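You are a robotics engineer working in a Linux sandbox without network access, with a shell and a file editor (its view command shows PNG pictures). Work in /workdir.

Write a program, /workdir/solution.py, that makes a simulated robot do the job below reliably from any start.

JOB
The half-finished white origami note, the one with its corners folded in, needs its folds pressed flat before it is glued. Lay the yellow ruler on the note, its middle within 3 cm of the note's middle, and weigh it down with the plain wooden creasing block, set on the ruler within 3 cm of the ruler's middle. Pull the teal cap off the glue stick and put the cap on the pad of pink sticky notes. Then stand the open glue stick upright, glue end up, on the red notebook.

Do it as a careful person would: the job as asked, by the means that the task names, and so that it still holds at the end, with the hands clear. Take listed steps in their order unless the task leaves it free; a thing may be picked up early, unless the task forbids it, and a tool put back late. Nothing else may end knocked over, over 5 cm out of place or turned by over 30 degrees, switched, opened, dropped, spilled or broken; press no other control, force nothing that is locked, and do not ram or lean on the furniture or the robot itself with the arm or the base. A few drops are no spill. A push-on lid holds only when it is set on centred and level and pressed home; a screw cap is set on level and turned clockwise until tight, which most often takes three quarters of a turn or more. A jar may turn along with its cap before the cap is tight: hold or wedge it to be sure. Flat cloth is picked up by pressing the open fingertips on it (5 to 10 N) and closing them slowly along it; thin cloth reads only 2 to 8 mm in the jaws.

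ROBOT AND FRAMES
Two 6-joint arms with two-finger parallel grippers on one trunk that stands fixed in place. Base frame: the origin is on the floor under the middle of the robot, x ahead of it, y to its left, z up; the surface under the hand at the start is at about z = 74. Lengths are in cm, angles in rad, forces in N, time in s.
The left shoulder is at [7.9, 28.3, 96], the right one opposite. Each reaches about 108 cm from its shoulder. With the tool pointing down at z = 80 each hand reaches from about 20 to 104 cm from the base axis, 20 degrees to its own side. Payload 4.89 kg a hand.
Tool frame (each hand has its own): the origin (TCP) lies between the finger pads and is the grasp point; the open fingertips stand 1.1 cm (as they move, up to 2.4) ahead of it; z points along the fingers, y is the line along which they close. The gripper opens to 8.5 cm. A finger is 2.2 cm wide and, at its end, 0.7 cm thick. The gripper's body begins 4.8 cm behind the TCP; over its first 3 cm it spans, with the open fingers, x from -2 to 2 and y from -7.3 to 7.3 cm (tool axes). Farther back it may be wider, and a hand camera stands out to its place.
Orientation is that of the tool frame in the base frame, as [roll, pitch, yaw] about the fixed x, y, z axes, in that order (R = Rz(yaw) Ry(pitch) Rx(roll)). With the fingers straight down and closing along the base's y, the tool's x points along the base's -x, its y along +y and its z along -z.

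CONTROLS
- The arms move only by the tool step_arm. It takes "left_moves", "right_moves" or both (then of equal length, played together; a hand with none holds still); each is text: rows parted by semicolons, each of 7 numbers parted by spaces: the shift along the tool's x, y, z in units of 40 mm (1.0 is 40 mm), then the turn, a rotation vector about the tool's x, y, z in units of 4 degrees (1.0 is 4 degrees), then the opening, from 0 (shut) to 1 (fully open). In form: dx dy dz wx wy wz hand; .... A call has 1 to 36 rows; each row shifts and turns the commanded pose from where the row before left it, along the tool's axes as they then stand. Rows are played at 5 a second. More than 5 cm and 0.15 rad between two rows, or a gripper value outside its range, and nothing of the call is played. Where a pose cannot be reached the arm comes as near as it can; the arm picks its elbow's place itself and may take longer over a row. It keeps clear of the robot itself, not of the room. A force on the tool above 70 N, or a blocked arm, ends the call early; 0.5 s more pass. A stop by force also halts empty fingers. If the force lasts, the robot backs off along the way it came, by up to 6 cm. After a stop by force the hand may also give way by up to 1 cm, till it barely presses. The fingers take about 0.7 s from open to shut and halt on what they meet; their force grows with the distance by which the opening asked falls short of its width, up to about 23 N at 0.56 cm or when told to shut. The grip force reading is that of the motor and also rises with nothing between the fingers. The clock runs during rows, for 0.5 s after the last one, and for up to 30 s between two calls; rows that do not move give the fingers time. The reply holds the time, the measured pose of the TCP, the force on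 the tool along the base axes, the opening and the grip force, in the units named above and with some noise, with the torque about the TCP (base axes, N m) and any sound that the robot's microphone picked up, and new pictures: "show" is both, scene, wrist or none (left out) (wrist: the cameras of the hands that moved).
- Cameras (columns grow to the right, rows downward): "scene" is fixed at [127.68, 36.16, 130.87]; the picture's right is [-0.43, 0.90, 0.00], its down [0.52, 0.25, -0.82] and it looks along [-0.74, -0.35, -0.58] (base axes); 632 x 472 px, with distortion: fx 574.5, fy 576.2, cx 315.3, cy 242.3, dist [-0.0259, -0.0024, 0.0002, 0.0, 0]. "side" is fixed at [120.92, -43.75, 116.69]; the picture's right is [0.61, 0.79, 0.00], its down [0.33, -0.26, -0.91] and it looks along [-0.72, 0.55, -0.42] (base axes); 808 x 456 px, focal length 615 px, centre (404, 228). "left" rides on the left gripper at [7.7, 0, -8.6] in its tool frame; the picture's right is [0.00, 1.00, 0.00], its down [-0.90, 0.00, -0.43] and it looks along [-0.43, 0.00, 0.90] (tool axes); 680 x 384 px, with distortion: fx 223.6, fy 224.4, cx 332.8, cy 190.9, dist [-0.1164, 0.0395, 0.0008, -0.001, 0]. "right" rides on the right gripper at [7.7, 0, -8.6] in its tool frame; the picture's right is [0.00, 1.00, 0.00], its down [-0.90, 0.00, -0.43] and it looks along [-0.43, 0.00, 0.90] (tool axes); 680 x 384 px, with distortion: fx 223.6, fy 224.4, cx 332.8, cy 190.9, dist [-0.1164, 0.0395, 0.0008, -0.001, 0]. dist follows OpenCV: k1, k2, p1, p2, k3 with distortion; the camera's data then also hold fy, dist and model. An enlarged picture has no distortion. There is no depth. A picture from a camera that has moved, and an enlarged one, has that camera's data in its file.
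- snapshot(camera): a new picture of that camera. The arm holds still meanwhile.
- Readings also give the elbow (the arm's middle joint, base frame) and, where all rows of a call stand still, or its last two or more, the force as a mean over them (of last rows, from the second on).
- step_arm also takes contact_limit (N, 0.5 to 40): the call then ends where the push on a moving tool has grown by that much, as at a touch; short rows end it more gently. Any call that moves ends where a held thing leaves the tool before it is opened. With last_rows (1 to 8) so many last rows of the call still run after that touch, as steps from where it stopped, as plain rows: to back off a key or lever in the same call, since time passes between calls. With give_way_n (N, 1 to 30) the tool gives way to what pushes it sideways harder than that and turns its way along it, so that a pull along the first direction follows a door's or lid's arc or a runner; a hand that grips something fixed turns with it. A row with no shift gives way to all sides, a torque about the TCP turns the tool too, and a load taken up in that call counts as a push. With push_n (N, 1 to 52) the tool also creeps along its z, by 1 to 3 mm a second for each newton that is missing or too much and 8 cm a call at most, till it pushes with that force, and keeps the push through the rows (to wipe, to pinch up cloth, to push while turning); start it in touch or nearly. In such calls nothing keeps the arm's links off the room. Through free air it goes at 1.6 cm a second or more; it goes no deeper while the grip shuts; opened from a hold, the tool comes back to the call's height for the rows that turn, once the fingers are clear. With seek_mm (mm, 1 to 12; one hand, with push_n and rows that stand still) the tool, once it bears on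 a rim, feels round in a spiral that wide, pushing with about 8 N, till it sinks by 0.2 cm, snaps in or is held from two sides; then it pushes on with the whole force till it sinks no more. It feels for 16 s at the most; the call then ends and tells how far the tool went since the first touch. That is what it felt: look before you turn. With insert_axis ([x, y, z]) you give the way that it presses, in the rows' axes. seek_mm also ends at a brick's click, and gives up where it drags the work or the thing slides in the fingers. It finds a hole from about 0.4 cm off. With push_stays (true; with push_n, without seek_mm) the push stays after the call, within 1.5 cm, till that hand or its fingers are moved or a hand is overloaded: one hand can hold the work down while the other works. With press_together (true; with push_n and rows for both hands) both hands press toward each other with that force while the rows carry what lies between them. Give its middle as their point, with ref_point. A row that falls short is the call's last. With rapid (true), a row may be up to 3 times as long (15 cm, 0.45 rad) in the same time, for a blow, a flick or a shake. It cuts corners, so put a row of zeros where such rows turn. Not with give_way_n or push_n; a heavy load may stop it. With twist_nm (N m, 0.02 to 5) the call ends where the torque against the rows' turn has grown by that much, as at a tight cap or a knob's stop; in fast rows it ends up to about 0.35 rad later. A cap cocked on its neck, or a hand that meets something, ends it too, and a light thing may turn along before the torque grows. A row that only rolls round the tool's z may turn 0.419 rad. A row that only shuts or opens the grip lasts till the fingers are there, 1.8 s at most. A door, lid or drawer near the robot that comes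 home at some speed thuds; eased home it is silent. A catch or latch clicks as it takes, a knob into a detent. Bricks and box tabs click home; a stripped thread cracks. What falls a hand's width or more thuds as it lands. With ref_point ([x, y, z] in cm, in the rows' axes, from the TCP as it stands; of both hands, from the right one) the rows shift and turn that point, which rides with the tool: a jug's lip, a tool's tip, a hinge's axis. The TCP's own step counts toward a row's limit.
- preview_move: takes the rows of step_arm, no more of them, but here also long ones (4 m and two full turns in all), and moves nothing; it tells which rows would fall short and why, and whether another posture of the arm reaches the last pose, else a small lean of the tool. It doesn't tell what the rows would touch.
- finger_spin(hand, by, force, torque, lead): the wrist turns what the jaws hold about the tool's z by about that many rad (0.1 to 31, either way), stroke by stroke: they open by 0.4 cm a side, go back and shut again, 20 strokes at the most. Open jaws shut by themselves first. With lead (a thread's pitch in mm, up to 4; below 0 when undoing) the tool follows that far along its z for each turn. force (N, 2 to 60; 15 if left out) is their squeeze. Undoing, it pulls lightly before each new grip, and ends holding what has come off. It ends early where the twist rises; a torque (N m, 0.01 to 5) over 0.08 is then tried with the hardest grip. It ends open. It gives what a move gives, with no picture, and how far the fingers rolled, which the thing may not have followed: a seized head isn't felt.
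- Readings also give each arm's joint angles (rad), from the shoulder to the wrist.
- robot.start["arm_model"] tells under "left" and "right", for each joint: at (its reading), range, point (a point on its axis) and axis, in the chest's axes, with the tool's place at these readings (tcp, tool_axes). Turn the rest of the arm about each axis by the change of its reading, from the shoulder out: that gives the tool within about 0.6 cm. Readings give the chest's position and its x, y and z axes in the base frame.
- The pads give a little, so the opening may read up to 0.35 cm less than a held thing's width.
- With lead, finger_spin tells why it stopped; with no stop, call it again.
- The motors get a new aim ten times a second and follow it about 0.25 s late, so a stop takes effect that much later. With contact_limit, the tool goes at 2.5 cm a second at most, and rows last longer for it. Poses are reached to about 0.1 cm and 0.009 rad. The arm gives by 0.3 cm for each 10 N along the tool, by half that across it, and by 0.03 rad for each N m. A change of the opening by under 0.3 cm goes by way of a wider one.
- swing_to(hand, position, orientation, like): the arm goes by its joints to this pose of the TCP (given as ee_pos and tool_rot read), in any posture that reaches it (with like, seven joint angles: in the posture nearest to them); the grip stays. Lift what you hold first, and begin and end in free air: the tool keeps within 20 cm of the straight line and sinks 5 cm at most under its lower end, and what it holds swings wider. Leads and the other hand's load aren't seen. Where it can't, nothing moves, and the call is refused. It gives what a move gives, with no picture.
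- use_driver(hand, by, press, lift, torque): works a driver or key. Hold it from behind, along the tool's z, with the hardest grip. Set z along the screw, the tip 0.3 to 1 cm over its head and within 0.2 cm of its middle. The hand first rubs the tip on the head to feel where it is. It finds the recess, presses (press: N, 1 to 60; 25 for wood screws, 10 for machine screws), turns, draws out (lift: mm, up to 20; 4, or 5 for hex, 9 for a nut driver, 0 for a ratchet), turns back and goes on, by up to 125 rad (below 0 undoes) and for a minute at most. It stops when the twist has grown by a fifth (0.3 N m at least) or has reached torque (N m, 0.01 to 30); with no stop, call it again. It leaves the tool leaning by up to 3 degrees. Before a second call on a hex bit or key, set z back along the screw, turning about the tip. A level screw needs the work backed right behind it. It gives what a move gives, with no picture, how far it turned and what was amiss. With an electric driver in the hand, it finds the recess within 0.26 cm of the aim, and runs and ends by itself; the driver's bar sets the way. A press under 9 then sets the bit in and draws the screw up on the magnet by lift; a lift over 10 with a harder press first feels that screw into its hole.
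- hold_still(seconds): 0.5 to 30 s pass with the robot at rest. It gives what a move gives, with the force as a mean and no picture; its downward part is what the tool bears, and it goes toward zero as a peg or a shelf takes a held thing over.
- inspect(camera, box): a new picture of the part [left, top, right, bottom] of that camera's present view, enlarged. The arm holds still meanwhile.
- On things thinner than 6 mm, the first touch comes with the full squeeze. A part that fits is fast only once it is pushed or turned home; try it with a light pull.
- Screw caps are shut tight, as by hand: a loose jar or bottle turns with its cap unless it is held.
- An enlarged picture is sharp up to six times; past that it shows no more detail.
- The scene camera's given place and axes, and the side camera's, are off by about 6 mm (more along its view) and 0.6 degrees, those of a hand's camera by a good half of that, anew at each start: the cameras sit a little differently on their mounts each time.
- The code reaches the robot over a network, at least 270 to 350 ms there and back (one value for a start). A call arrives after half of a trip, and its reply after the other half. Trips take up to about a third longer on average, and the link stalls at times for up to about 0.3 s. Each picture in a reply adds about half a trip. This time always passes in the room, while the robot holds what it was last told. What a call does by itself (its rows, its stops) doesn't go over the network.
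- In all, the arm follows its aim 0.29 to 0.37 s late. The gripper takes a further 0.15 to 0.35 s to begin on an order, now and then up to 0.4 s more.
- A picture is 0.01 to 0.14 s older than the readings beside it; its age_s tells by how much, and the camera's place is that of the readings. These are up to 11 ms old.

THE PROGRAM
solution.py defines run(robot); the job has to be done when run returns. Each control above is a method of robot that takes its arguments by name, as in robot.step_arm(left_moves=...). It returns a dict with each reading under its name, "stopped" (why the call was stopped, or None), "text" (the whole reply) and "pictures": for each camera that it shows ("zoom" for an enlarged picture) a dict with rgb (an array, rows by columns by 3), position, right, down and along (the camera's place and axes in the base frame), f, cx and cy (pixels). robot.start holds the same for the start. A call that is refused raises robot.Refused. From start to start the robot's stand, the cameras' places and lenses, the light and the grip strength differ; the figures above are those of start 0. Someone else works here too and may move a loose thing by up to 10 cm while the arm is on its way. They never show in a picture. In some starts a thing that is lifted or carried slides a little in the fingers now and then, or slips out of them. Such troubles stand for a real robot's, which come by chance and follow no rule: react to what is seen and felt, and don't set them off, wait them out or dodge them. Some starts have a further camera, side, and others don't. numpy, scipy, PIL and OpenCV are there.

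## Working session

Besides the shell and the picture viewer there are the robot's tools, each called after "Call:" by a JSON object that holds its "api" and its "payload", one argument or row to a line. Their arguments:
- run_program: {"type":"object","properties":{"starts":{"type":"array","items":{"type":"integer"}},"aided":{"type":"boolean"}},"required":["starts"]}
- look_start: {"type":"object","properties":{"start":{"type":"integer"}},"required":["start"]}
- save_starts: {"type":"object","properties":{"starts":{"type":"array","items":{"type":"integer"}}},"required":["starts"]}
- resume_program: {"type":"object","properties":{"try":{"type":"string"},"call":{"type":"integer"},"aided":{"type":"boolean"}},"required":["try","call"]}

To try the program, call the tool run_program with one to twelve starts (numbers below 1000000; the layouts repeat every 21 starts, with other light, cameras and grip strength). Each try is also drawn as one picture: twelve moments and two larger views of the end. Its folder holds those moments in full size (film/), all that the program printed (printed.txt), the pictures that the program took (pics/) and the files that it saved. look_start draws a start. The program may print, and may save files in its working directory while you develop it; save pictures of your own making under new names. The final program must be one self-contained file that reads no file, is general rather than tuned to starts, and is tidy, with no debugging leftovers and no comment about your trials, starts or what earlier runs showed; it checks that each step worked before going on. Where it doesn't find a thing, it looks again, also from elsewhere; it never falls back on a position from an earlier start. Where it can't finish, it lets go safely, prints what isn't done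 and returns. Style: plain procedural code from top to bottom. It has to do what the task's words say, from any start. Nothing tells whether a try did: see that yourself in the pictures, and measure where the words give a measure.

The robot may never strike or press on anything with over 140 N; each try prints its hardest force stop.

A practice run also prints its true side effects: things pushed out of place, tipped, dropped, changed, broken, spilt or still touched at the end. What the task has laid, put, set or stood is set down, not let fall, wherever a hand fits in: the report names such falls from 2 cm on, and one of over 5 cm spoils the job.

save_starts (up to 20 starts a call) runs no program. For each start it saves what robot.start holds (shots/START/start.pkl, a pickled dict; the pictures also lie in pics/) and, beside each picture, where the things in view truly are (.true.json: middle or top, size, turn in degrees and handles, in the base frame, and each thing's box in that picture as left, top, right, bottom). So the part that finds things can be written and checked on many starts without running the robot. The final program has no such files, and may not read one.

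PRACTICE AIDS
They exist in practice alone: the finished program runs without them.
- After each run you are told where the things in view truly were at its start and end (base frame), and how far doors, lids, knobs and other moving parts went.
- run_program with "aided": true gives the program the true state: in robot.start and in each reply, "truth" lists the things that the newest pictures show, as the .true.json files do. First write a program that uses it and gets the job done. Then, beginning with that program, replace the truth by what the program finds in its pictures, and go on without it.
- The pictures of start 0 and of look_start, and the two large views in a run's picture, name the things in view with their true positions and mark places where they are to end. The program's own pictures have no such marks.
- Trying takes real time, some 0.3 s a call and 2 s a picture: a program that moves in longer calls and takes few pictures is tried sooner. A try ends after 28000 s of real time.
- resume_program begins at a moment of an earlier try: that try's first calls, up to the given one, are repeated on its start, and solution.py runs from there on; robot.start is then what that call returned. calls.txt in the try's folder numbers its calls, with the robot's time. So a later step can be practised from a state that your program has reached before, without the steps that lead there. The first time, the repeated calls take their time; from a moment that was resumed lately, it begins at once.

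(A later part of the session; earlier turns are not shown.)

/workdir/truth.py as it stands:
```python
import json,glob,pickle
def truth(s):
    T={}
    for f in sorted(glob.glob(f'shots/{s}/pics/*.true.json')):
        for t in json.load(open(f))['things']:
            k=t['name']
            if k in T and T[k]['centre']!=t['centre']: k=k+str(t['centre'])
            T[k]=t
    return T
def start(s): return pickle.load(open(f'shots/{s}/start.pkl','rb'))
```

View /workdir/m_scene.png

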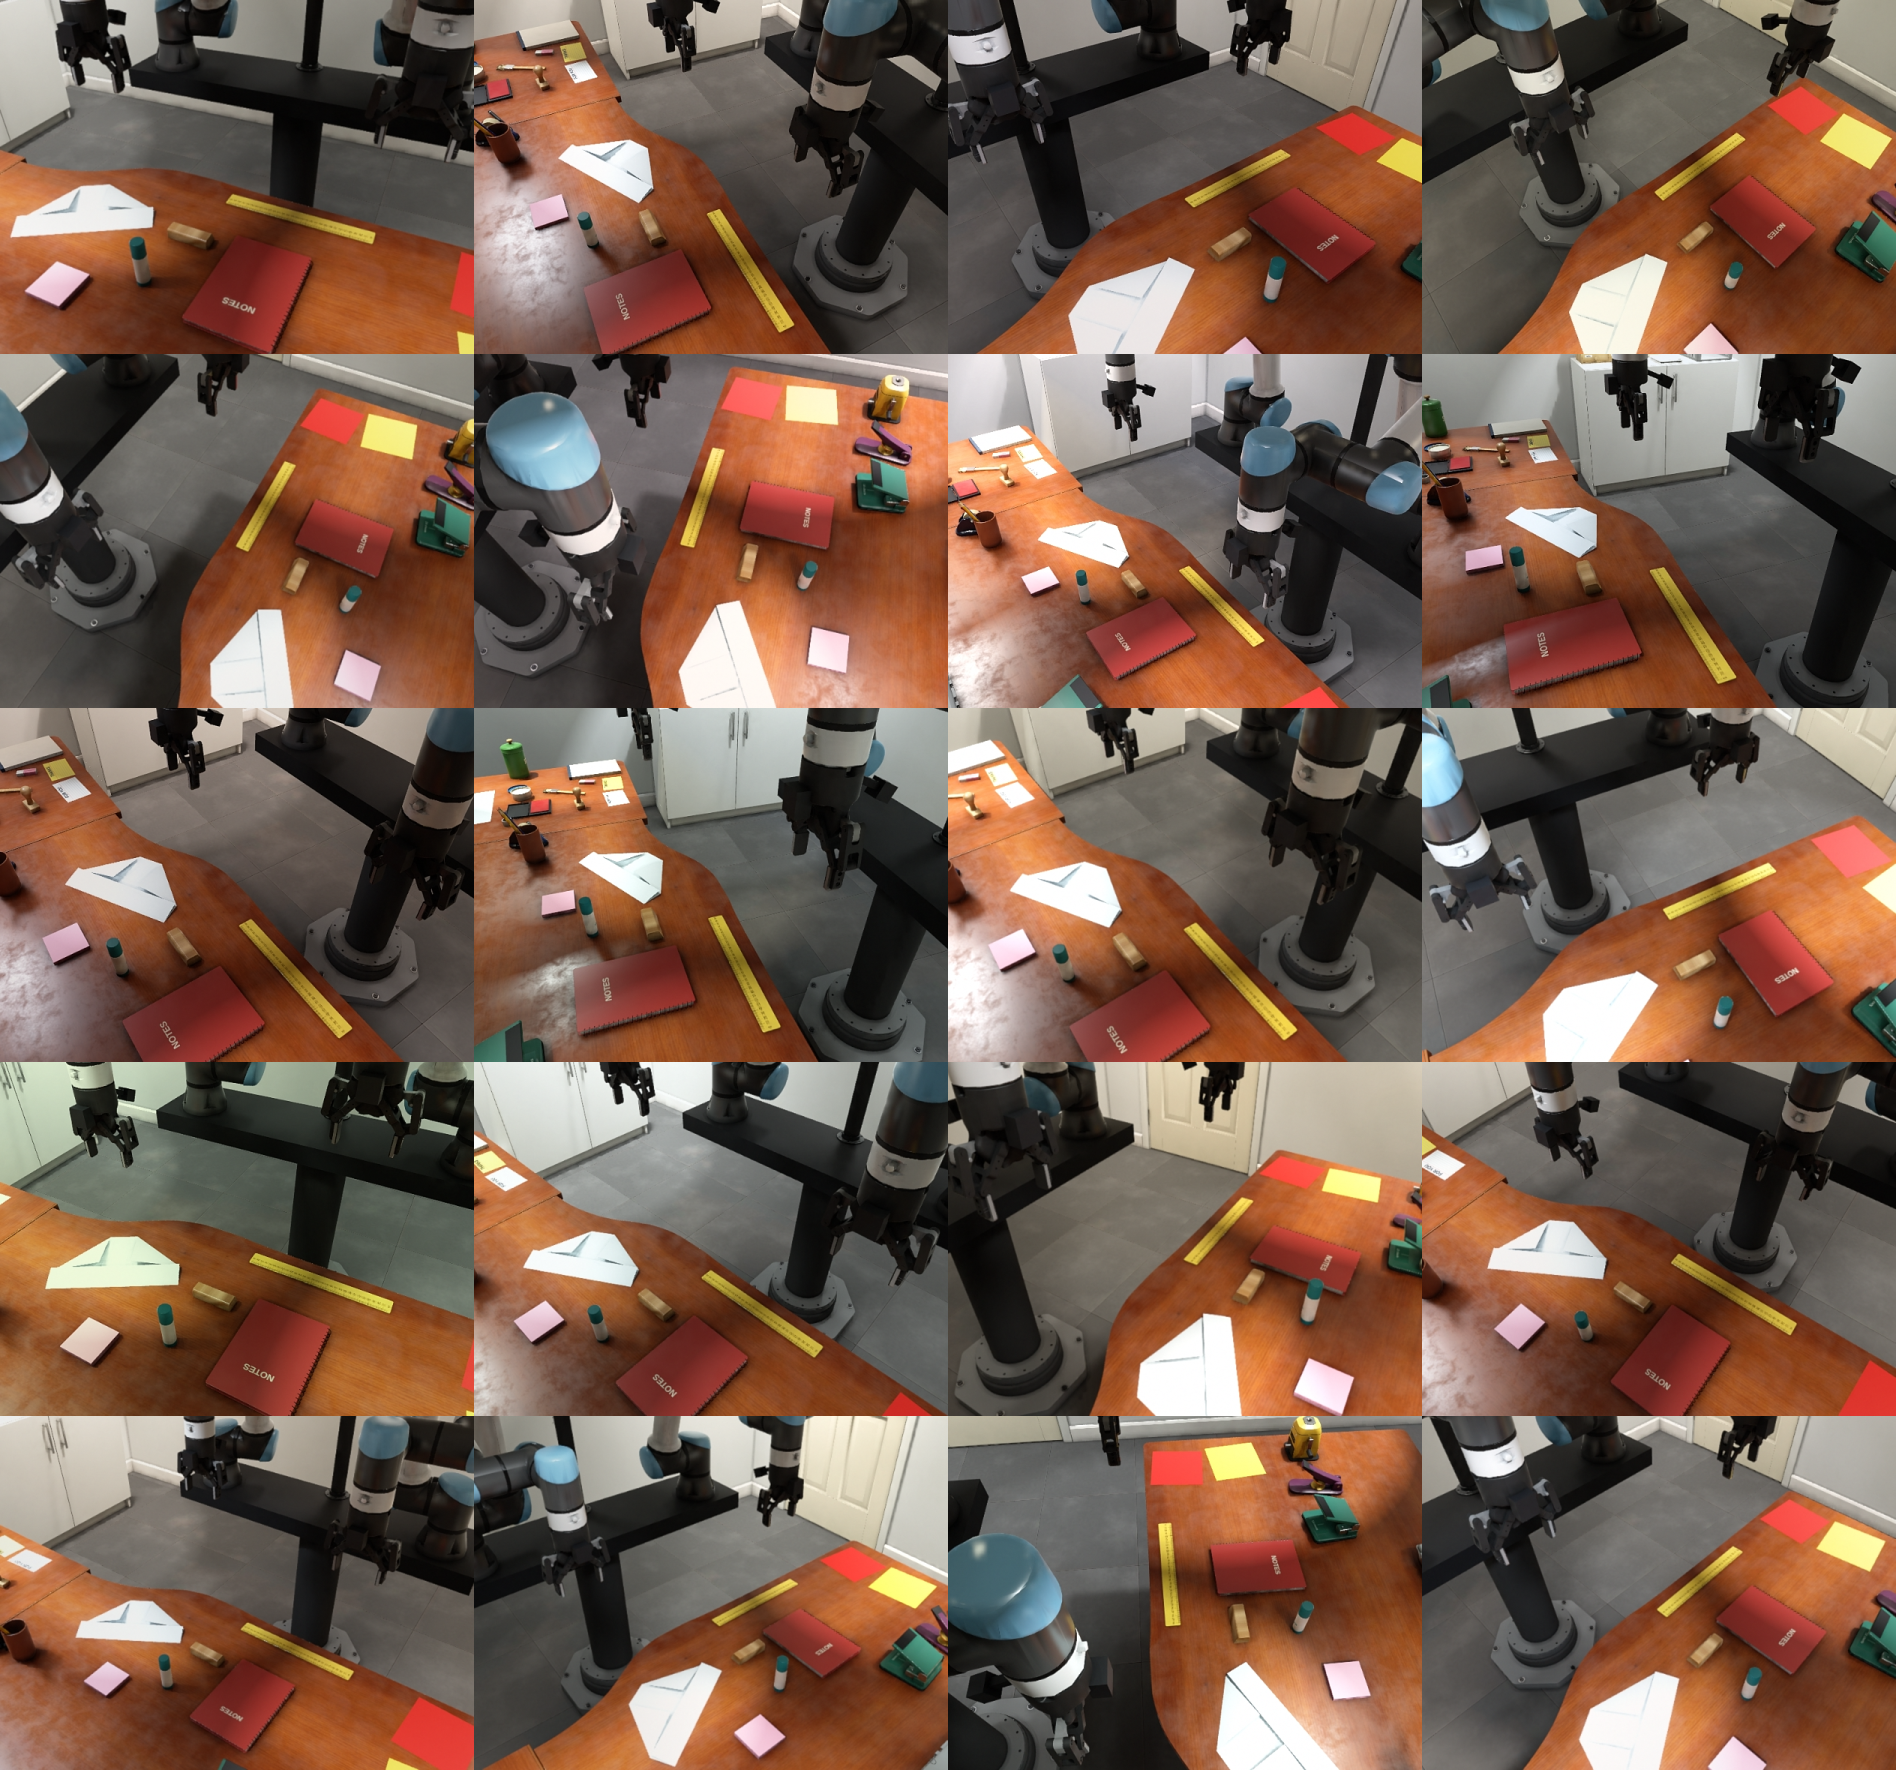

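```bash
cd /workdir; python3 -c "
import cv2,numpy as np
for c,(w,h) in {'left':(476,269),'right':(476,269)}.items():
    ims=[cv2.resize(cv2.imread(f'shots/{s}/pics/000_{c}.png'),(w,h),interpolation=cv2.INTER_AREA) for s in range(20)]
    cv2.imwrite(f'm_{c}.png',np.vstack([np.hstack(ims[i:i+4]) for i in range(0,20,4)]))
from truth import *
for s in range(20):
    d=start(s)
    print(s,[(c,p['rgb'].shape,p['f'],p.get('dist'),p.get('model')) for c,p in d['pictures'].items() if c in('left','scene')])
"
```

```text
0 [('scene', (472, 632, 3), 574.5, array([-0.0259, -0.0024,  0.0002,  0.    ,  0.    ]), 'radial'), ('left', (384, 680, 3), 223.6, array([-0.1164,  0.0395,  0.0008, -0.001 ,  0.    ]), 'radial')]
1 [('scene', (472, 632, 3), 537.3, array([-0.0259, -0.0024,  0.0002,  0.    ,  0.    ]), 'radial'), ('left', (384, 680, 3), 223.6, array([-0.1164,  0.0395,  0.0008, -0.001 ,  0.    ]), 'radial')]
2 [('scene', (472, 632, 3), 561.3, array([-0.0259, -0.0024,  0.0002,  0.    ,  0.    ]), 'radial'), ('left', (384, 680, 3), 223.6, array([-0.1164,  0.0395,  0.0008, -0.001 ,  0.    ]), 'radial')]
3 [('scene', (472, 632, 3), 498.6, array([-0.0259, -0.0024,  0.0002,  0.    ,  0.    ]), 'radial'), ('left', (384, 680, 3), 223.6, array([-0.1164,  0.0395,  0.0008, -0.001 ,  0.    ]), 'radial')]
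4 [('scene', (472, 632, 3), 515.2, array([-0.0259, -0.0024,  0.0002,  0.    ,  0.    ]), 'radial'), ('left', (384, 680, 3), 223.6, array([-0.1164,  0.0395,  0.0008, -0.001 ,  0.    ]), 'radial')]
5 [('scene', (472, 632, 3), 531.6, array([-0.0259, -0.0024,  0.0002,  0.    ,  0.    ]), 'radial'), ('left', (384, 680, 3), 223.6, array([-0.1164,  0.0395,  0.0008, -0.001 ,  0.    ]), 'radial')]
6 [('scene', (472, 632, 3), 626.2, array([-0.0259, -0.0024,  0.0002,  0.    ,  0.    ]), 'radial'), ('left', (384, 680, 3), 223.6, array([-0.1164,  0.0395,  0.0008, -0.001 ,  0.    ]), 'radial')]
7 [('scene', (472, 632, 3), 561.5, array([-0.0259, -0.0024,  0.0002,  0.    ,  0.    ]), 'radial'), ('left', (384, 680, 3), 223.6, array([-0.1164,  0.0395,  0.0008, -0.001 ,  0.    ]), 'radial')]
8 [('scene', (472, 632, 3), 560.2, array([-0.0259, -0.0024,  0.0002,  0.    ,  0.    ]), 'radial'), ('left', (384, 680, 3), 223.6, array([-0.1164,  0.0395,  0.0008, -0.001 ,  0.    ]), 'radial')]
9 [('scene', (472, 632, 3), 526.7, array([-0.0259, -0.0024,  0.0002,  0.    ,  0.    ]), 'radial'), ('left', (384, 680, 3), 223.6, array([-0.1164,  0.0395,  0.0008, -0.001 ,  0.    ]), 'radial')]
10 [('scene', (472, 632, 3), 567.5, array([-0.0259, -0.0024,  0.0002,  0.    ,  0.    ]), 'radial'), ('left', (384, 680, 3), 223.6, array([-0.1164,  0.0395,  0.0008, -0.001 ,  0.    ]), 'radial')]
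11 [('scene', (472, 632, 3), 549.7, array([-0.0259, -0.0024,  0.0002,  0.    ,  0.    ]), 'radial'), ('left', (384, 680, 3), 223.6, array([-0.1164,  0.0395,  0.0008, -0.001 ,  0.    ]), 'radial')]
12 [('scene', (472, 632, 3), 552.6, array([-0.0259, -0.0024,  0.0002,  0.    ,  0.    ]), 'radial'), ('left', (384, 680, 3), 223.6, array([-0.1164,  0.0395,  0.0008, -0.001 ,  0.    ]), 'radial')]
13 [('scene', (472, 632, 3), 525.3, array([-0.0259, -0.0024,  0.0002,  0.    ,  0.    ]), 'radial'), ('left', (384, 680, 3), 223.6, array([-0.1164,  0.0395,  0.0008, -0.001 ,  0.    ]), 'radial')]
14 [('scene', (472, 632, 3), 567.0, array([-0.0259, -0.0024,  0.0002,  0.    ,  0.    ]), 'radial'), ('left', (384, 680, 3), 223.6, array([-0.1164,  0.0395,  0.0008, -0.001 ,  0.    ]), 'radial')]
15 [('scene', (472, 632, 3), 529.9, array([-0.0259, -0.0024,  0.0002,  0.    ,  0.    ]), 'radial'), ('left', (384, 680, 3), 223.6, array([-0.1164,  0.0395,  0.0008, -0.001 ,  0.    ]), 'radial')]
16 [('scene', (472, 632, 3), 626.2, array([-0.0259, -0.0024,  0.0002,  0.    ,  0.    ]), 'radial'), ('left', (384, 680, 3), 223.6, array([-0.1164,  0.0395,  0.0008, -0.001 ,  0.    ]), 'radial')]
17 [('scene', (472, 632, 3), 626.2, array([-0.0259, -0.0024,  0.0002,  0.    ,  0.    ]), 'radial'), ('left', (384, 680, 3), 223.6, array([-0.1164,  0.0395,  0.0008, -0.001 ,  0.    ]), 'radial')]
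18 [('scene', (472, 632, 3), 551.2, array([-0.0259, -0.0024,  0.0002,  0.    ,  0.    ]), 'radial'), ('left', (384, 680, 3), 223.6, array([-0.1164,  0.0395,  0.0008, -0.001 ,  0.    ]), 'radial')]
19 [('scene', (472, 632, 3), 504.9, array([-0.0259, -0.0024,  0.0002,  0.    ,  0.    ]), 'radial'), ('left', (384, 680, 3), 223.6, array([-0.1164,  0.0395,  0.0008, -0.001 ,  0.    ]), 'radial')]
```

View /workdir/m_right.png

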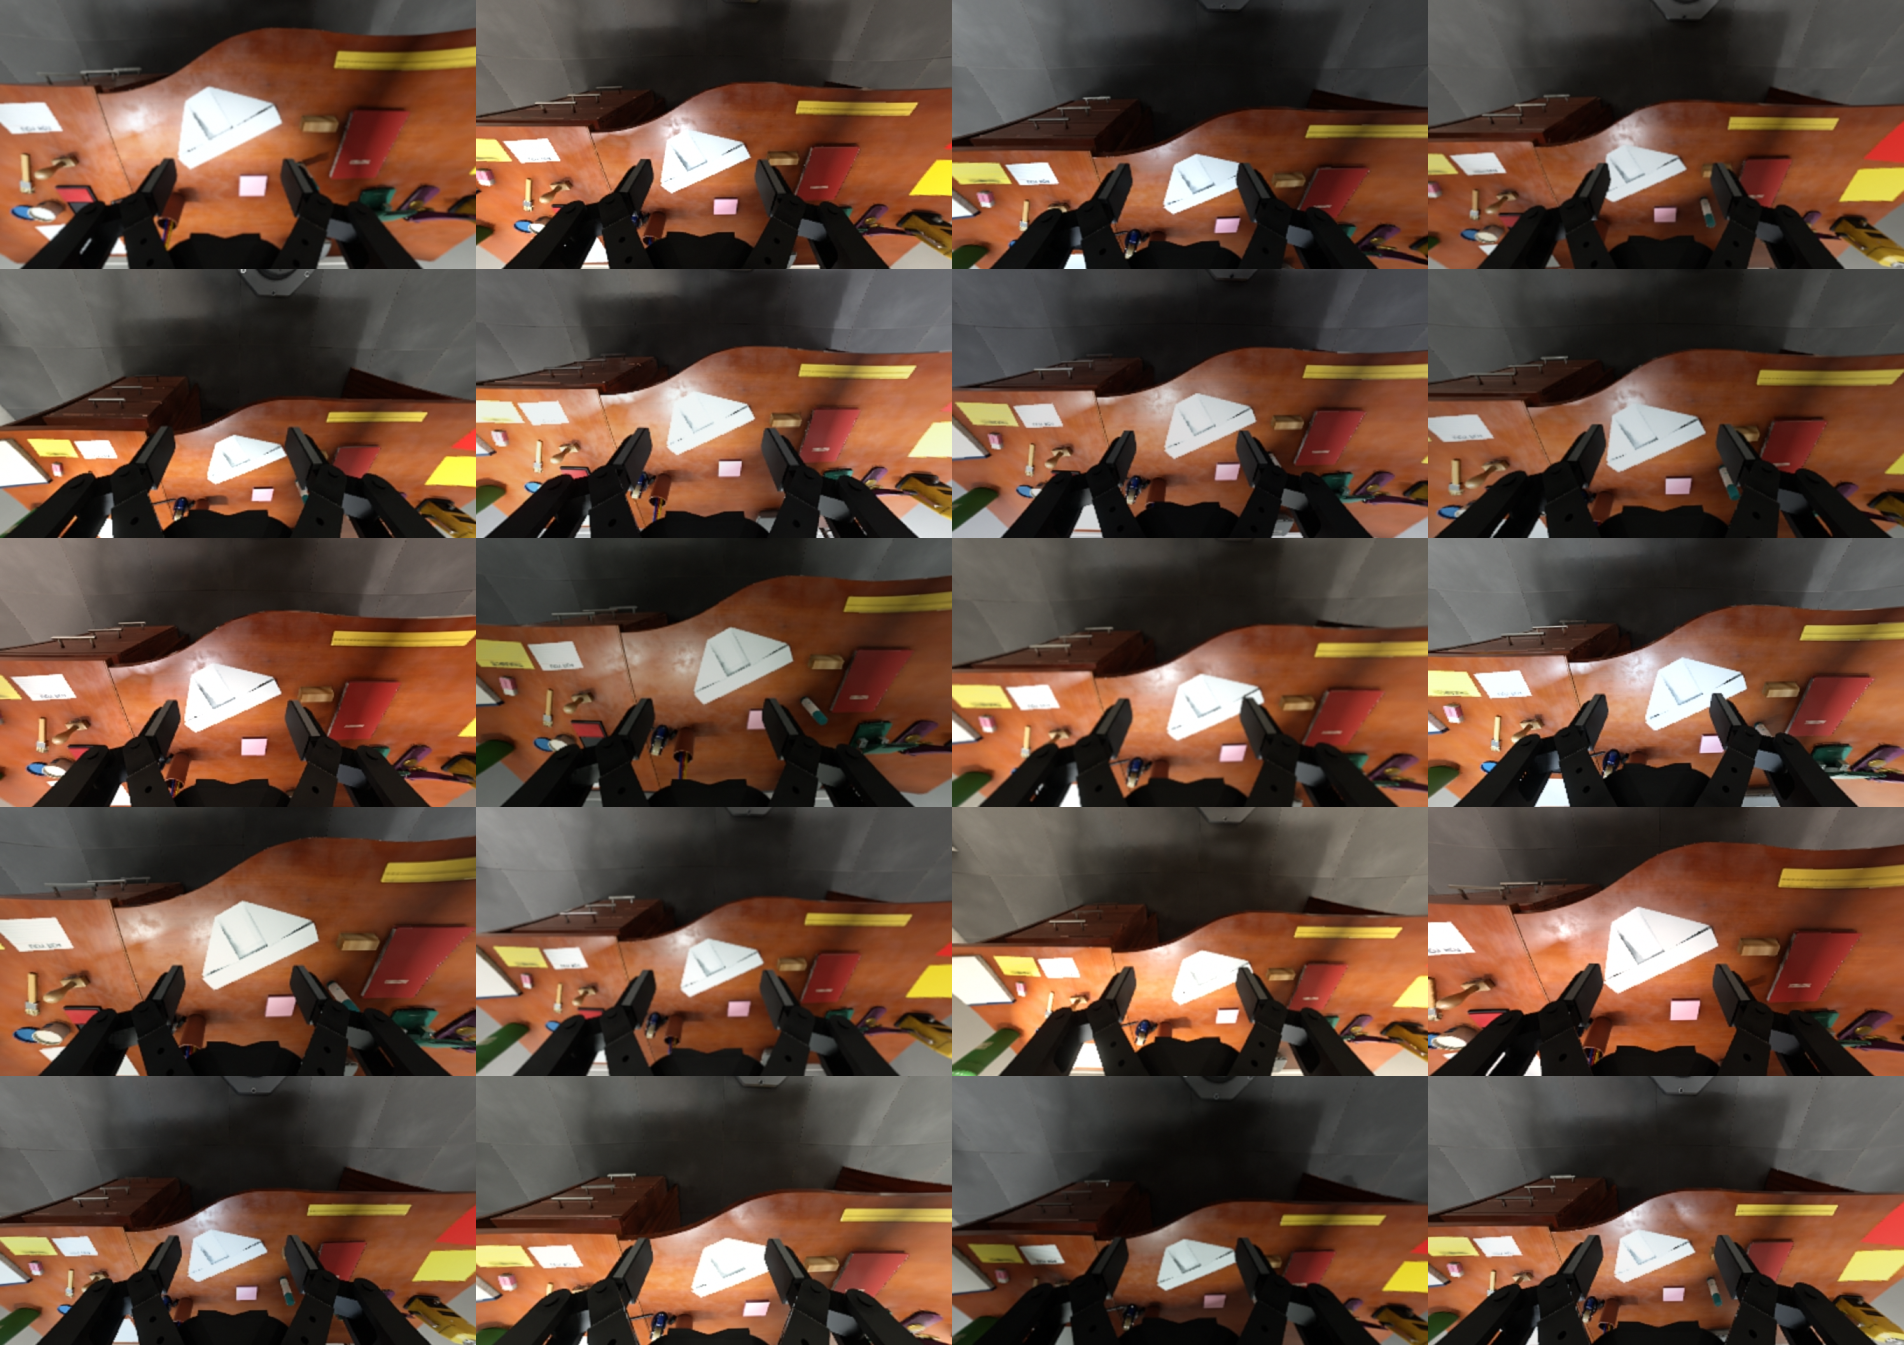

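```bash
cd /workdir; cat > kin.py <<'E'
import numpy as np
from scipy.spatial.transform import Rotation as Rot
def hand_rot(az,tilt=0.0,flip=False):
    a,t=np.radians(az),np.radians(tilt)
    z=np.array([np.sin(t)*np.cos(a),np.sin(t)*np.sin(a),-np.cos(t)])
    y=np.array([-np.sin(a),np.cos(a),0.0])*(-1 if flip else 1)
    return np.column_stack([np.cross(y,z),y,z])
def fk(m,q):
    R=np.eye(3);p=np.zeros(3);pts=[];axs=[]
    for i in range(7):
        a=np.array(m['axis'][i],float);c=np.array(m['point'][i],float)
        pts.append(R@c+p);axs.append(R@a)
        Ri=Rot.from_rotvec(a*(q[i]-m['at'][i])).as_matrix()
        p=p+R@(c-Ri@c);R=R@Ri
    return R@np.array(m['tcp'])+p,R@np.array(m['tool_axes']).T,np.array(pts),np.array(axs)
def ik(m,P,Rt,q=None):
    q=np.array(m['at'] if q is None else q,float);rg=np.array(m['range'])
    P=np.array(P,float)-[0,0,96]
    for it in range(100):
        p,R,pts,axs=fk(m,q)
        e=np.r_[P-p,30*Rot.from_matrix(Rt@R.T).as_rotvec()]
        if np.linalg.norm(e)<0.02: return q
        J=np.vstack([np.cross(axs,p-pts).T,30*axs.T])
        dq=np.linalg.solve(J.T@J+1*np.eye(7),J.T@e)
        q=q+dq*min(1,0.3/np.abs(dq).max())
        q[:6]=np.clip(q[:6],rg[:6,0],rg[:6,1])
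    return None
E
python3 -c "
from kin import *; from truth import *
np.set_printoptions(precision=2,suppress=True)
M=start(0)['arm_model']
def t(h,P,az,ti,fl=False):
    q=ik(M[h],P,hand_rot(az,ti,fl)); print(h,P,az,ti,fl,q, None if q is None else (fk(M[h],q)[2][3:]+[0,0,96]).round(0).tolist())
t('right',[65.5,23.9,76.3],90,0)
t('right',[65.5,23.9,76.3],-90,0)
t('right',[65.5,26,76.3],90,0)
t('right',[65.5,28,76.3],90,0)
t('right',[82,-17,76.3],120,0)
t('right',[80,7,77],90,0)
t('left',[82,-17,76.3],-60,0)
for az in (30,60,75,90):
  for ti in (20,30,40): t('right',[93,5,83],az,ti)
for az in (-30,-60,-75,-90):
  for ti,fl in ((40,0),(70,1)): t('left',[93,0,78],az,ti,fl)
for az in (0,20,40):
  for ti in (20,30,40): t('right',[100,-8,78],az,ti)
"
```

```text
right [65.5, 23.9, 76.3] 90 0 False [ 0.68  1.22  0.    0.61  1.83  1.57 -0.89] [[36.0, -16.0, 111.0], [66.0, 8.0, 100.0], [58.0, 18.0, 100.0], [65.0, 24.0, 90.0]]
right [65.5, 23.9, 76.3] -90 0 False [0.68 1.22 0.   0.61 1.83 1.57 2.26] [[36.0, -16.0, 111.0], [66.0, 8.0, 100.0], [58.0, 18.0, 100.0], [65.0, 24.0, 90.0]]
right [65.5, 26, 76.3] 90 0 False [ 0.7   1.29  0.    0.47  1.76  1.57 -0.87] [[37.0, -15.0, 108.0], [66.0, 10.0, 100.0], [58.0, 20.0, 100.0], [65.0, 26.0, 90.0]]
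right [65.5, 28, 76.3] 90 0 False [ 0.72  1.39  0.    0.26  1.65  1.57 -0.85] [[37.0, -14.0, 104.0], [66.0, 12.0, 100.0], [58.0, 21.0, 100.0], [65.0, 28.0, 90.0]]
right [82, -17, 76.3] 120 0 False [ 0.15  0.97  0.    1.13  2.1   1.57 -1.94] [[40.0, -36.0, 120.0], [74.0, -31.0, 100.0], [72.0, -18.0, 100.0], [82.0, -17.0, 91.0]]
right [80, 7, 77] 90 0 False [ 0.43  1.21  0.    0.61  1.82  1.57 -1.14] [[42.0, -25.0, 111.0], [76.0, -9.0, 101.0], [71.0, 3.0, 101.0], [80.0, 7.0, 91.0]]
left [82, -17, 76.3] -60 0 False None None
right [93, 5, 83] 30 20 False [ 0.34  1.32  0.    0.35  2.02  1.51 -0.17] [[45.0, -27.0, 106.0], [81.0, -14.0, 102.0], [77.0, -2.0, 102.0], [89.0, 3.0, 96.0]]
right [93, 5, 83] 30 30 False [ 0.34  1.21  0.    0.67  2.4   1.48 -0.16] [[43.0, -28.0, 111.0], [78.0, -16.0, 99.0], [74.0, -4.0, 99.0], [87.0, 1.0, 95.0]]
right [93, 5, 83] 30 40 False [ 0.33  1.18  0.    0.85  2.71  1.45 -0.15] [[43.0, -29.0, 112.0], [76.0, -17.0, 95.0], [72.0, -5.0, 95.0], [85.0, 0.0, 94.0]]
right [93, 5, 83] 60 20 False [ 0.3   1.44  0.    0.1   1.8   1.34 -0.71] [[46.0, -29.0, 102.0], [83.0, -17.0, 103.0], [80.0, -5.0, 103.0], [91.0, 1.0, 96.0]]
right [93, 5, 83] 60 30 False [ 0.27  1.26  0.    0.55  2.19  1.21 -0.7 ] [[45.0, -30.0, 109.0], [81.0, -20.0, 100.0], [78.0, -8.0, 100.0], [89.0, -1.0, 95.0]]
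right [93, 5, 83] 60 40 False [ 0.24  1.21  0.    0.73  2.47  1.09 -0.67] [[44.0, -32.0, 111.0], [80.0, -23.0, 97.0], [77.0, -11.0, 97.0], [88.0, -3.0, 94.0]]
right [93, 5, 83] 75 20 False None None
right [93, 5, 83] 75 30 False [ 0.25  1.34  0.    0.34  1.96  1.12 -0.99] [[46.0, -31.0, 106.0], [84.0, -21.0, 101.0], [81.0, -9.0, 101.0], [91.0, -2.0, 95.0]]
right [93, 5, 83] 75 40 False [ 0.22  1.28  0.    0.55  2.2   0.96 -0.98] [[46.0, -33.0, 108.0], [83.0, -24.0, 98.0], [80.0, -12.0, 98.0], [91.0, -4.0, 94.0]]
right [93, 5, 83] 90 20 False None None
right [93, 5, 83] 90 30 False None None
right [93, 5, 83] 90 40 False None None
left [93, 0, 78] -30 40 0 [ 0.27  1.19  0.    0.96  2.83  1.41 -0.2 ] [[44.0, 31.0, 112.0], [75.0, 22.0, 90.0], [72.0, 10.0, 90.0], [85.0, 5.0, 89.0]]
left [93, 0, 78] -30 70 1 [0.24 1.36 0.   1.   3.57 1.31 3.04] [[46.0, 31.0, 105.0], [73.0, 25.0, 77.0], [70.0, 12.0, 77.0], [81.0, 7.0, 83.0]]
left [93, 0, 78] -60 40 0 [ 0.19  1.22  0.    0.85  2.57  1.06 -0.73] [[45.0, 34.0, 111.0], [79.0, 28.0, 92.0], [77.0, 15.0, 92.0], [88.0, 8.0, 89.0]]
left [93, 0, 78] -60 70 1 [0.12 1.42 0.   0.83 3.27 0.72 2.71] [[48.0, 36.0, 102.0], [78.0, 33.0, 78.0], [76.0, 20.0, 78.0], [86.0, 12.0, 83.0]]
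left [93, 0, 78] -75 40 0 [ 0.16  1.27  0.    0.7   2.3   0.94 -1.04] [[46.0, 35.0, 108.0], [82.0, 29.0, 93.0], [80.0, 17.0, 93.0], [91.0, 9.0, 89.0]]
left [93, 0, 78] -75 70 1 [0.08 1.46 0.   0.69 2.89 0.48 2.38] [[48.0, 38.0, 101.0], [81.0, 35.0, 79.0], [80.0, 23.0, 79.0], [90.0, 13.0, 83.0]]
left [93, 0, 78] -90 40 0 [ 0.15  1.38  0.    0.41  1.91  0.88 -1.38] [[47.0, 35.0, 104.0], [85.0, 30.0, 95.0], [83.0, 17.0, 95.0], [93.0, 9.0, 89.0]]
left [93, 0, 78] -90 70 1 [0.07 1.47 0.   0.51 2.16 0.36 1.76] [[48.0, 38.0, 100.0], [84.0, 36.0, 84.0], [83.0, 23.0, 84.0], [93.0, 13.0, 83.0]]
right [100, -8, 78] 0 20 False None None
right [100, -8, 78] 0 30 False [0.24 1.35 0.   0.52 2.38 1.69 0.21] [[46.0, -31.0, 105.0], [82.0, -22.0, 94.0], [79.0, -10.0, 94.0], [93.0, -8.0, 90.0]]
right [100, -8, 78] 0 40 False [0.25 1.32 0.   0.69 2.69 1.73 0.19] [[46.0, -31.0, 107.0], [80.0, -22.0, 90.0], [77.0, -10.0, 90.0], [91.0, -8.0, 89.0]]
right [100, -8, 78] 20 20 False [ 0.2   1.46  0.    0.2   2.    1.52 -0.14] [[47.0, -33.0, 101.0], [86.0, -25.0, 97.0], [83.0, -13.0, 97.0], [95.0, -10.0, 91.0]]
right [100, -8, 78] 20 30 False [ 0.19  1.31  0.    0.59  2.42  1.49 -0.13] [[46.0, -33.0, 107.0], [83.0, -26.0, 94.0], [80.0, -14.0, 94.0], [93.0, -10.0, 90.0]]
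right [100, -8, 78] 20 40 False [ 0.19  1.28  0.    0.76  2.74  1.47 -0.12] [[46.0, -34.0, 108.0], [80.0, -27.0, 90.0], [78.0, -15.0, 90.0], [91.0, -11.0, 89.0]]
right [100, -8, 78] 40 20 False None None
right [100, -8, 78] 40 30 False [ 0.15  1.33  0.    0.54  2.33  1.31 -0.49] [[47.0, -35.0, 106.0], [84.0, -30.0, 95.0], [82.0, -17.0, 95.0], [95.0, -13.0, 90.0]]
right [100, -8, 78] 40 40 False [ 0.13  1.29  0.    0.72  2.63  1.22 -0.46] [[46.0, -36.0, 108.0], [82.0, -32.0, 91.0], [80.0, -19.0, 91.0], [93.0, -14.0, 89.0]]
```

```bash
cd /workdir; mkdir -p dev; cat > dev/base.py <<'E'
import pickle
import numpy as np
import cv2
from scipy.spatial.transform import Rotation as Rot
np.set_printoptions(precision=2,suppress=True)
S={}
N=[0]
def keep(tag,r):
    N[0]+=1
    pickle.dump(r,open('r%03d_%s.pkl'%(N[0],tag),'wb'))
    return r
def hand_rot(az,tilt=0.0):
    a,t=np.radians(az),np.radians(tilt)
    z=np.array([np.sin(t)*np.cos(a),np.sin(t)*np.sin(a),-np.cos(t)])
    y=np.array([-np.sin(a),np.cos(a),0.0])
    return np.column_stack([np.cross(y,z),y,z])
def pose(h): return np.array(S[h+'_ee_pos'],float),Rot.from_euler('xyz',S[h+'_tool_rot']).as_matrix()
def rows(h,P,R=None,step=4.0,turn=0.13,hold=0):
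    p0,R0=pose(h); R=R0 if R is None else R
    w=Rot.from_matrix(R0.T@R).as_rotvec(); d=np.array(P,float)-p0
    n=int(max(1,np.ceil(np.linalg.norm(d)/step),np.ceil(np.linalg.norm(w)/turn)))
    out=[]
    for i in range(n):
        Ri=R0@Rot.from_rotvec(w*i/n).as_matrix()
        out.append(np.r_[Ri.T@d/n/4,np.degrees(w)/n/4,S[h+'_open']])
    out+= [np.r_[np.zeros(6),S[h+'_open']]]*hold
    return '; '.join(' '.join('%.4f'%v for v in r) for r in out)
def show(h,tag=''):
    print(tag,h,'t',S['time'],S[h+'_ee_pos'],S[h+'_tool_rot'],'F',S[h+'_force'],'w',S[h+'_grip_width'],S[h+'_grasp_force'],S['stopped'])
def move(robot,h,P,R=None,step=4.0,hold=0,**k):
    r=robot.step_arm(**{h+'_moves':rows(h,P,R,step,hold=hold)},**k); S.update(r); show(h,'move %s'%np.round(P,2)); return r
def grip(robot,h,cm,n=2,**k):
    S[h+'_open']=cm/8.5
    r=robot.step_arm(**{h+'_moves':'; '.join(['0 0 0 0 0 0 %.4f'%S[h+'_open']]*n)},**k); S.update(r); show(h,'grip %.1f'%cm); return r
def init(robot):
    S.update(robot.start)
    for h in('left','right'): S[h+'_open']=1.0
def T(r,name):
    for t in r['truth'] if isinstance(r['truth'],list) else r['truth']['things']:
        if t['name']==name: return t
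E
cat > dev/e1.py <<'E'
def run(robot):
    init(robot)
    print(robot.start['truth'])
    ru=np.array(T(robot.start,'ruler')['centre']); no=np.array(T(robot.start,'folded note')['centre']); bl=np.array(T(robot.start,'creasing block')['centre'])
    move(robot,'left',[60,48,102])
    # geometry of the hand
    move(robot,'right',[85,-15,92],hand_rot(52+180-180))
    grip(robot,'right',2.5)
    keep('geo1',robot.snapshot(camera='side'))
    move(robot,'right',[85,-15,92],hand_rot(142))
    keep('geo2',robot.snapshot(camera='side'))
    # fingertip reach against opening
    move(robot,'right',[66,-3,80],hand_rot(90))
    for w in (8.5,5.0,3.4,0):
        grip(robot,'right',w)
        r=move(robot,'right',[66,-3,77.2])
        r=move(robot,'right',[66,-3,74.5],step=0.2,contact_limit=3)
        print(r['text'])
        move(robot,'right',[66,-3,78])
    grip(robot,'right',8.5)
    move(robot,'right',[ru[0],ru[1],92],hand_rot(90))
    keep('r_hi',robot.snapshot(camera='right'))
    grip(robot,'right',5.0)
    move(robot,'right',[ru[0],ru[1],80],hand_rot(90))
    keep('r_lo',robot.snapshot(camera='right'))
    move(robot,'right',[ru[0],ru[1],77.2])
    r=move(robot,'right',[ru[0],ru[1],75.5],step=0.2,contact_limit=3)
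    p,_=pose('right')
    move(robot,'right',p+[0,0,0.12])
    keep('r_grip',grip(robot,'right',0,show='both'))
    keep('r_lift',move(robot,'right',p+[0,0,4],step=1,show='both'))
    move(robot,'right',[62,-10,80.5],step=2.5)
    keep('r_over',move(robot,'right',[no[0],no[1],80.5],hand_rot(120),step=2.5,show='both'))
    r=keep('r_down',move(robot,'right',[no[0],no[1],75.5],step=0.3,contact_limit=3,show='both'))
    print(r['text'],r['truth'])
    grip(robot,'right',4.4)
    r=keep('r_up',move(robot,'right',[no[0],no[1],88],step=1.5,show='both'))
    print(r['truth'])
    grip(robot,'right',6.5)
    keep('b_hi',move(robot,'right',[bl[0],bl[1],88],hand_rot(90),show='both'))
    move(robot,'right',[bl[0],bl[1],77.0],step=2)
    keep('b_grip',grip(robot,'right',0,show='both'))
    move(robot,'right',[bl[0],bl[1],81],step=1)
    keep('b_over',move(robot,'right',[no[0],no[1],81],hand_rot(120),step=2.5,show='both'))
    r=keep('b_down',move(robot,'right',[no[0],no[1],76.5],step=0.3,contact_limit=3,show='both'))
    grip(robot,'right',5)
    r=keep('b_up',move(robot,'right',[no[0],no[1],92],step=1.5,show='both'))
    print(r['truth'])
E
cat dev/base.py dev/e1.py > solution.py
```

```text
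(no output)
```

Call:
{"api": "run_program", "payload": {
  "starts": [0],
  "aided": true
}}

```text
start 0: the program ran to its end; ended at 97 s after 48 calls; force stops 0; side effects: none; picture: runs/002_start0/film.png
truly, at the start (base frame, cm): ruler middle [60.5, 18.9, 74.1], turned -90.0 degrees; folded note middle [77.1, -22.0, 74.4]; creasing block middle [75.0, 2.0, 75.2], turned -90.0 degrees; glue stick middle [88.0, 0.0, 78.5], turned -90.0 degrees; notebook middle [82.0, 18.0, 74.6], turned -90.0 degrees; glue stick cap middle [88.0, 0.0, 82.2], turned -90.0 degrees; origami square middle [65.5, 57.0, 74.0]; origami square middle [83.0, 58.5, 74.0]; sticky notes middle [95.0, -13.0, 74.5], turned -90.0 degrees; hole punch lever middle [104.8, 30.0, 79.5], turned to -0.0 degrees (shut 0.0, open 27.0); pencil middle [102.9, -36.1, 82.7], turned -89.0 degrees; embosser lever middle [104.4, 44.4, 78.8], turned to -0.0 degrees (shut 0.0, open 18.0); colored pencil middle [102.9, -36.9, 82.6], turned -90.0 degrees; colored pencil middle [102.9, -37.7, 82.7], turned -91.0 degrees; pencil pot middle [101.0, -36.9, 78.8], turned -90.0 degrees; hole punch middle [103.7, 29.9, 76.2], turned -84.0 degrees
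truly, at the end (base frame, cm): ruler middle [59.7, 9.7, 74.1], turned -90.0 degrees; folded note middle [78.9, -21.0, 74.2]; creasing block middle [77.2, -22.2, 75.2], turned -60.0 degrees; glue stick middle [88.0, 0.0, 78.5], turned -90.0 degrees; notebook middle [82.0, 18.0, 74.6], turned -90.0 degrees; glue stick cap middle [88.0, 0.0, 82.2], turned -90.0 degrees; sticky notes middle [95.0, -13.0, 74.5], turned -90.0 degrees; origami square middle [65.5, 57.0, 74.0]; pencil middle [102.9, -36.1, 82.7], turned -89.0 degrees; pencil pot middle [101.0, -36.9, 78.8], turned -90.0 degrees; colored pencil middle [102.9, -37.7, 82.7], turned -91.0 degrees; eraser middle [101.3, -41.3, 74.9], turned -34.0 degrees; origami square middle [83.0, 58.5, 74.0]; tape roll middle [102.8, -46.0, 78.3], turned -20.0 degrees; tape dispenser middle [103.2, -46.2, 76.8], turned -20.0 degrees
truly, parts that move: hole punch lever turns from 0 (shut) to 27 (open) degrees: -0 at the start, -0 to -0 on the way, -0 at the end; embosser lever turns from 0 (shut) to 18 (open) degrees: -0 at the start, -0 to -0 on the way, -0 at the end
.5 stopped in row 16 (right hand): the force on the tool changed by as much as was asked; the commanded pose now lies on the row's line, as far along as the tool got
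grip 5.0 right t 93.7 [77.19, -21.97, 77.37] [-3.136, -0.002, -1.053] F [-0.2, 0.5, -0.2] w 5.07 0.2 None
move [ 77.1 -22.   92. ] right t 96.7 [77.14, -21.88, 91.77] [-3.136, -0.002, -1.053] F [-1.0, 0.3, 0.1] w 5.07 0.1 None
[{'name': 'ruler', 'centre': [59.7, 9.7, 74.1], 'size': [31.2, 3.4, 0.3], 'yaw': -90.0, 'tilt': 0, 'foot_top_z': [74.0, 74.3]}, {'name': 'folded note', 'centre': [78.9, -21.0, 74.2], 'corners': [[91.2, -30.0, 74.1], [77.2, -5.8, 74.1], [72.5, -8.6, 74.1], [75.5, -29.8, 74.2]], 'top_z': 75.1}, {'name': 'creasing block', 'centre': [77.2, -22.2, 75.2], 'size': [8.5, 3.4, 2.4], 'yaw': -60.0, 'tilt': 0, 'foot_top_z': [74.0, 76.5]}, {'name': 'glue stick', 'centre': [88.0, 0.0, 78.5], 'size': [2.5, 2.5, 9.0], 'yaw': -90.0, 'tilt': 0, 'foot_top_z': [74.0, 83.0]}, {'name': 'notebook', 'centre': [82.0, 18.0, 74.6], 'size': [15.5, 21.0, 1.3], 'yaw': -90.0, 'tilt': 0, 'foot_top_z': [74.0, 75.3]}, {'name': 'glue stick cap', 'centre': [88.0, 0.0, 82.2], 'size': [2.5, 2.5, 3.1], 'yaw': -90.0, 'tilt': 0, 'foot_top_z': [80.6, 83.7]}, {'name': 'sticky notes', 'centre': [95.0, -13.0, 74.5], 'size': [7.6, 7.6, 1.0], 'yaw': -90.0, 'tilt': 0, 'foot_top_z': [74.0, 75.0]}, {'name': 'origami square', 'centre': [65.5, 57.0, 74.0], 'corners': [[73.6, 63.8, 74.0], [58.7, 65.1, 74.0], [57.4, 50.2, 74.0], [72.3, 48.9, 74.0]], 'top_z': 74.0}, {'name': 'pencil', 'centre': [102.9, -36.1, 82.7], 'size': [0.8, 0.7, 17.5], 'yaw': -89.0, 'tilt': 158, 'foot_top_z': [74.5, 91.0]}, {'name': 'pencil pot', 'centre': [101.0, -36.9, 78.8], 'size': [6.0, 6.0, 9.5], 'yaw': -90.0, 'tilt': 0, 'foot_top_z': [74.0, 83.5]}, {'name': 'colored pencil', 'centre': [102.9, -37.7, 82.7], 'size': [0.8, 0.7, 17.5], 'yaw': -91.0, 'tilt': 158, 'foot_top_z': [74.5, 91.0]}, {'name': 'eraser', 'centre': [101.3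, -41.3, 74.9], 'size': [3.6, 1.1, 1.9], 'yaw': -34.0, 'tilt': 0, 'foot_top_z': [74.0, 75.9]}, {'name': 'origami square', 'centre': [83.0, 58.5, 74.0], 'corners': [[91.4, 52.0, 74.0], [89.5, 66.8, 74.0], [74.7, 65.0, 74.0], [76.5, 50.1, 74.0]], 'top_z': 74.1}, {'name': 'tape roll', 'centre': [102.8, -46.0, 78.3], 'size': [6.0, 5.1, 1.9], 'yaw': -20.0, 'tilt': 90, 'foot_top_z': [75.8, 80.9]}, {'name': 'tape dispenser', 'centre': [103.2, -46.2, 76.8], 'size': [11.8, 5.7, 5.6], 'yaw': -20.0, 'tilt': 0, 'foot_top_z': [74.0, 79.6]}]
```

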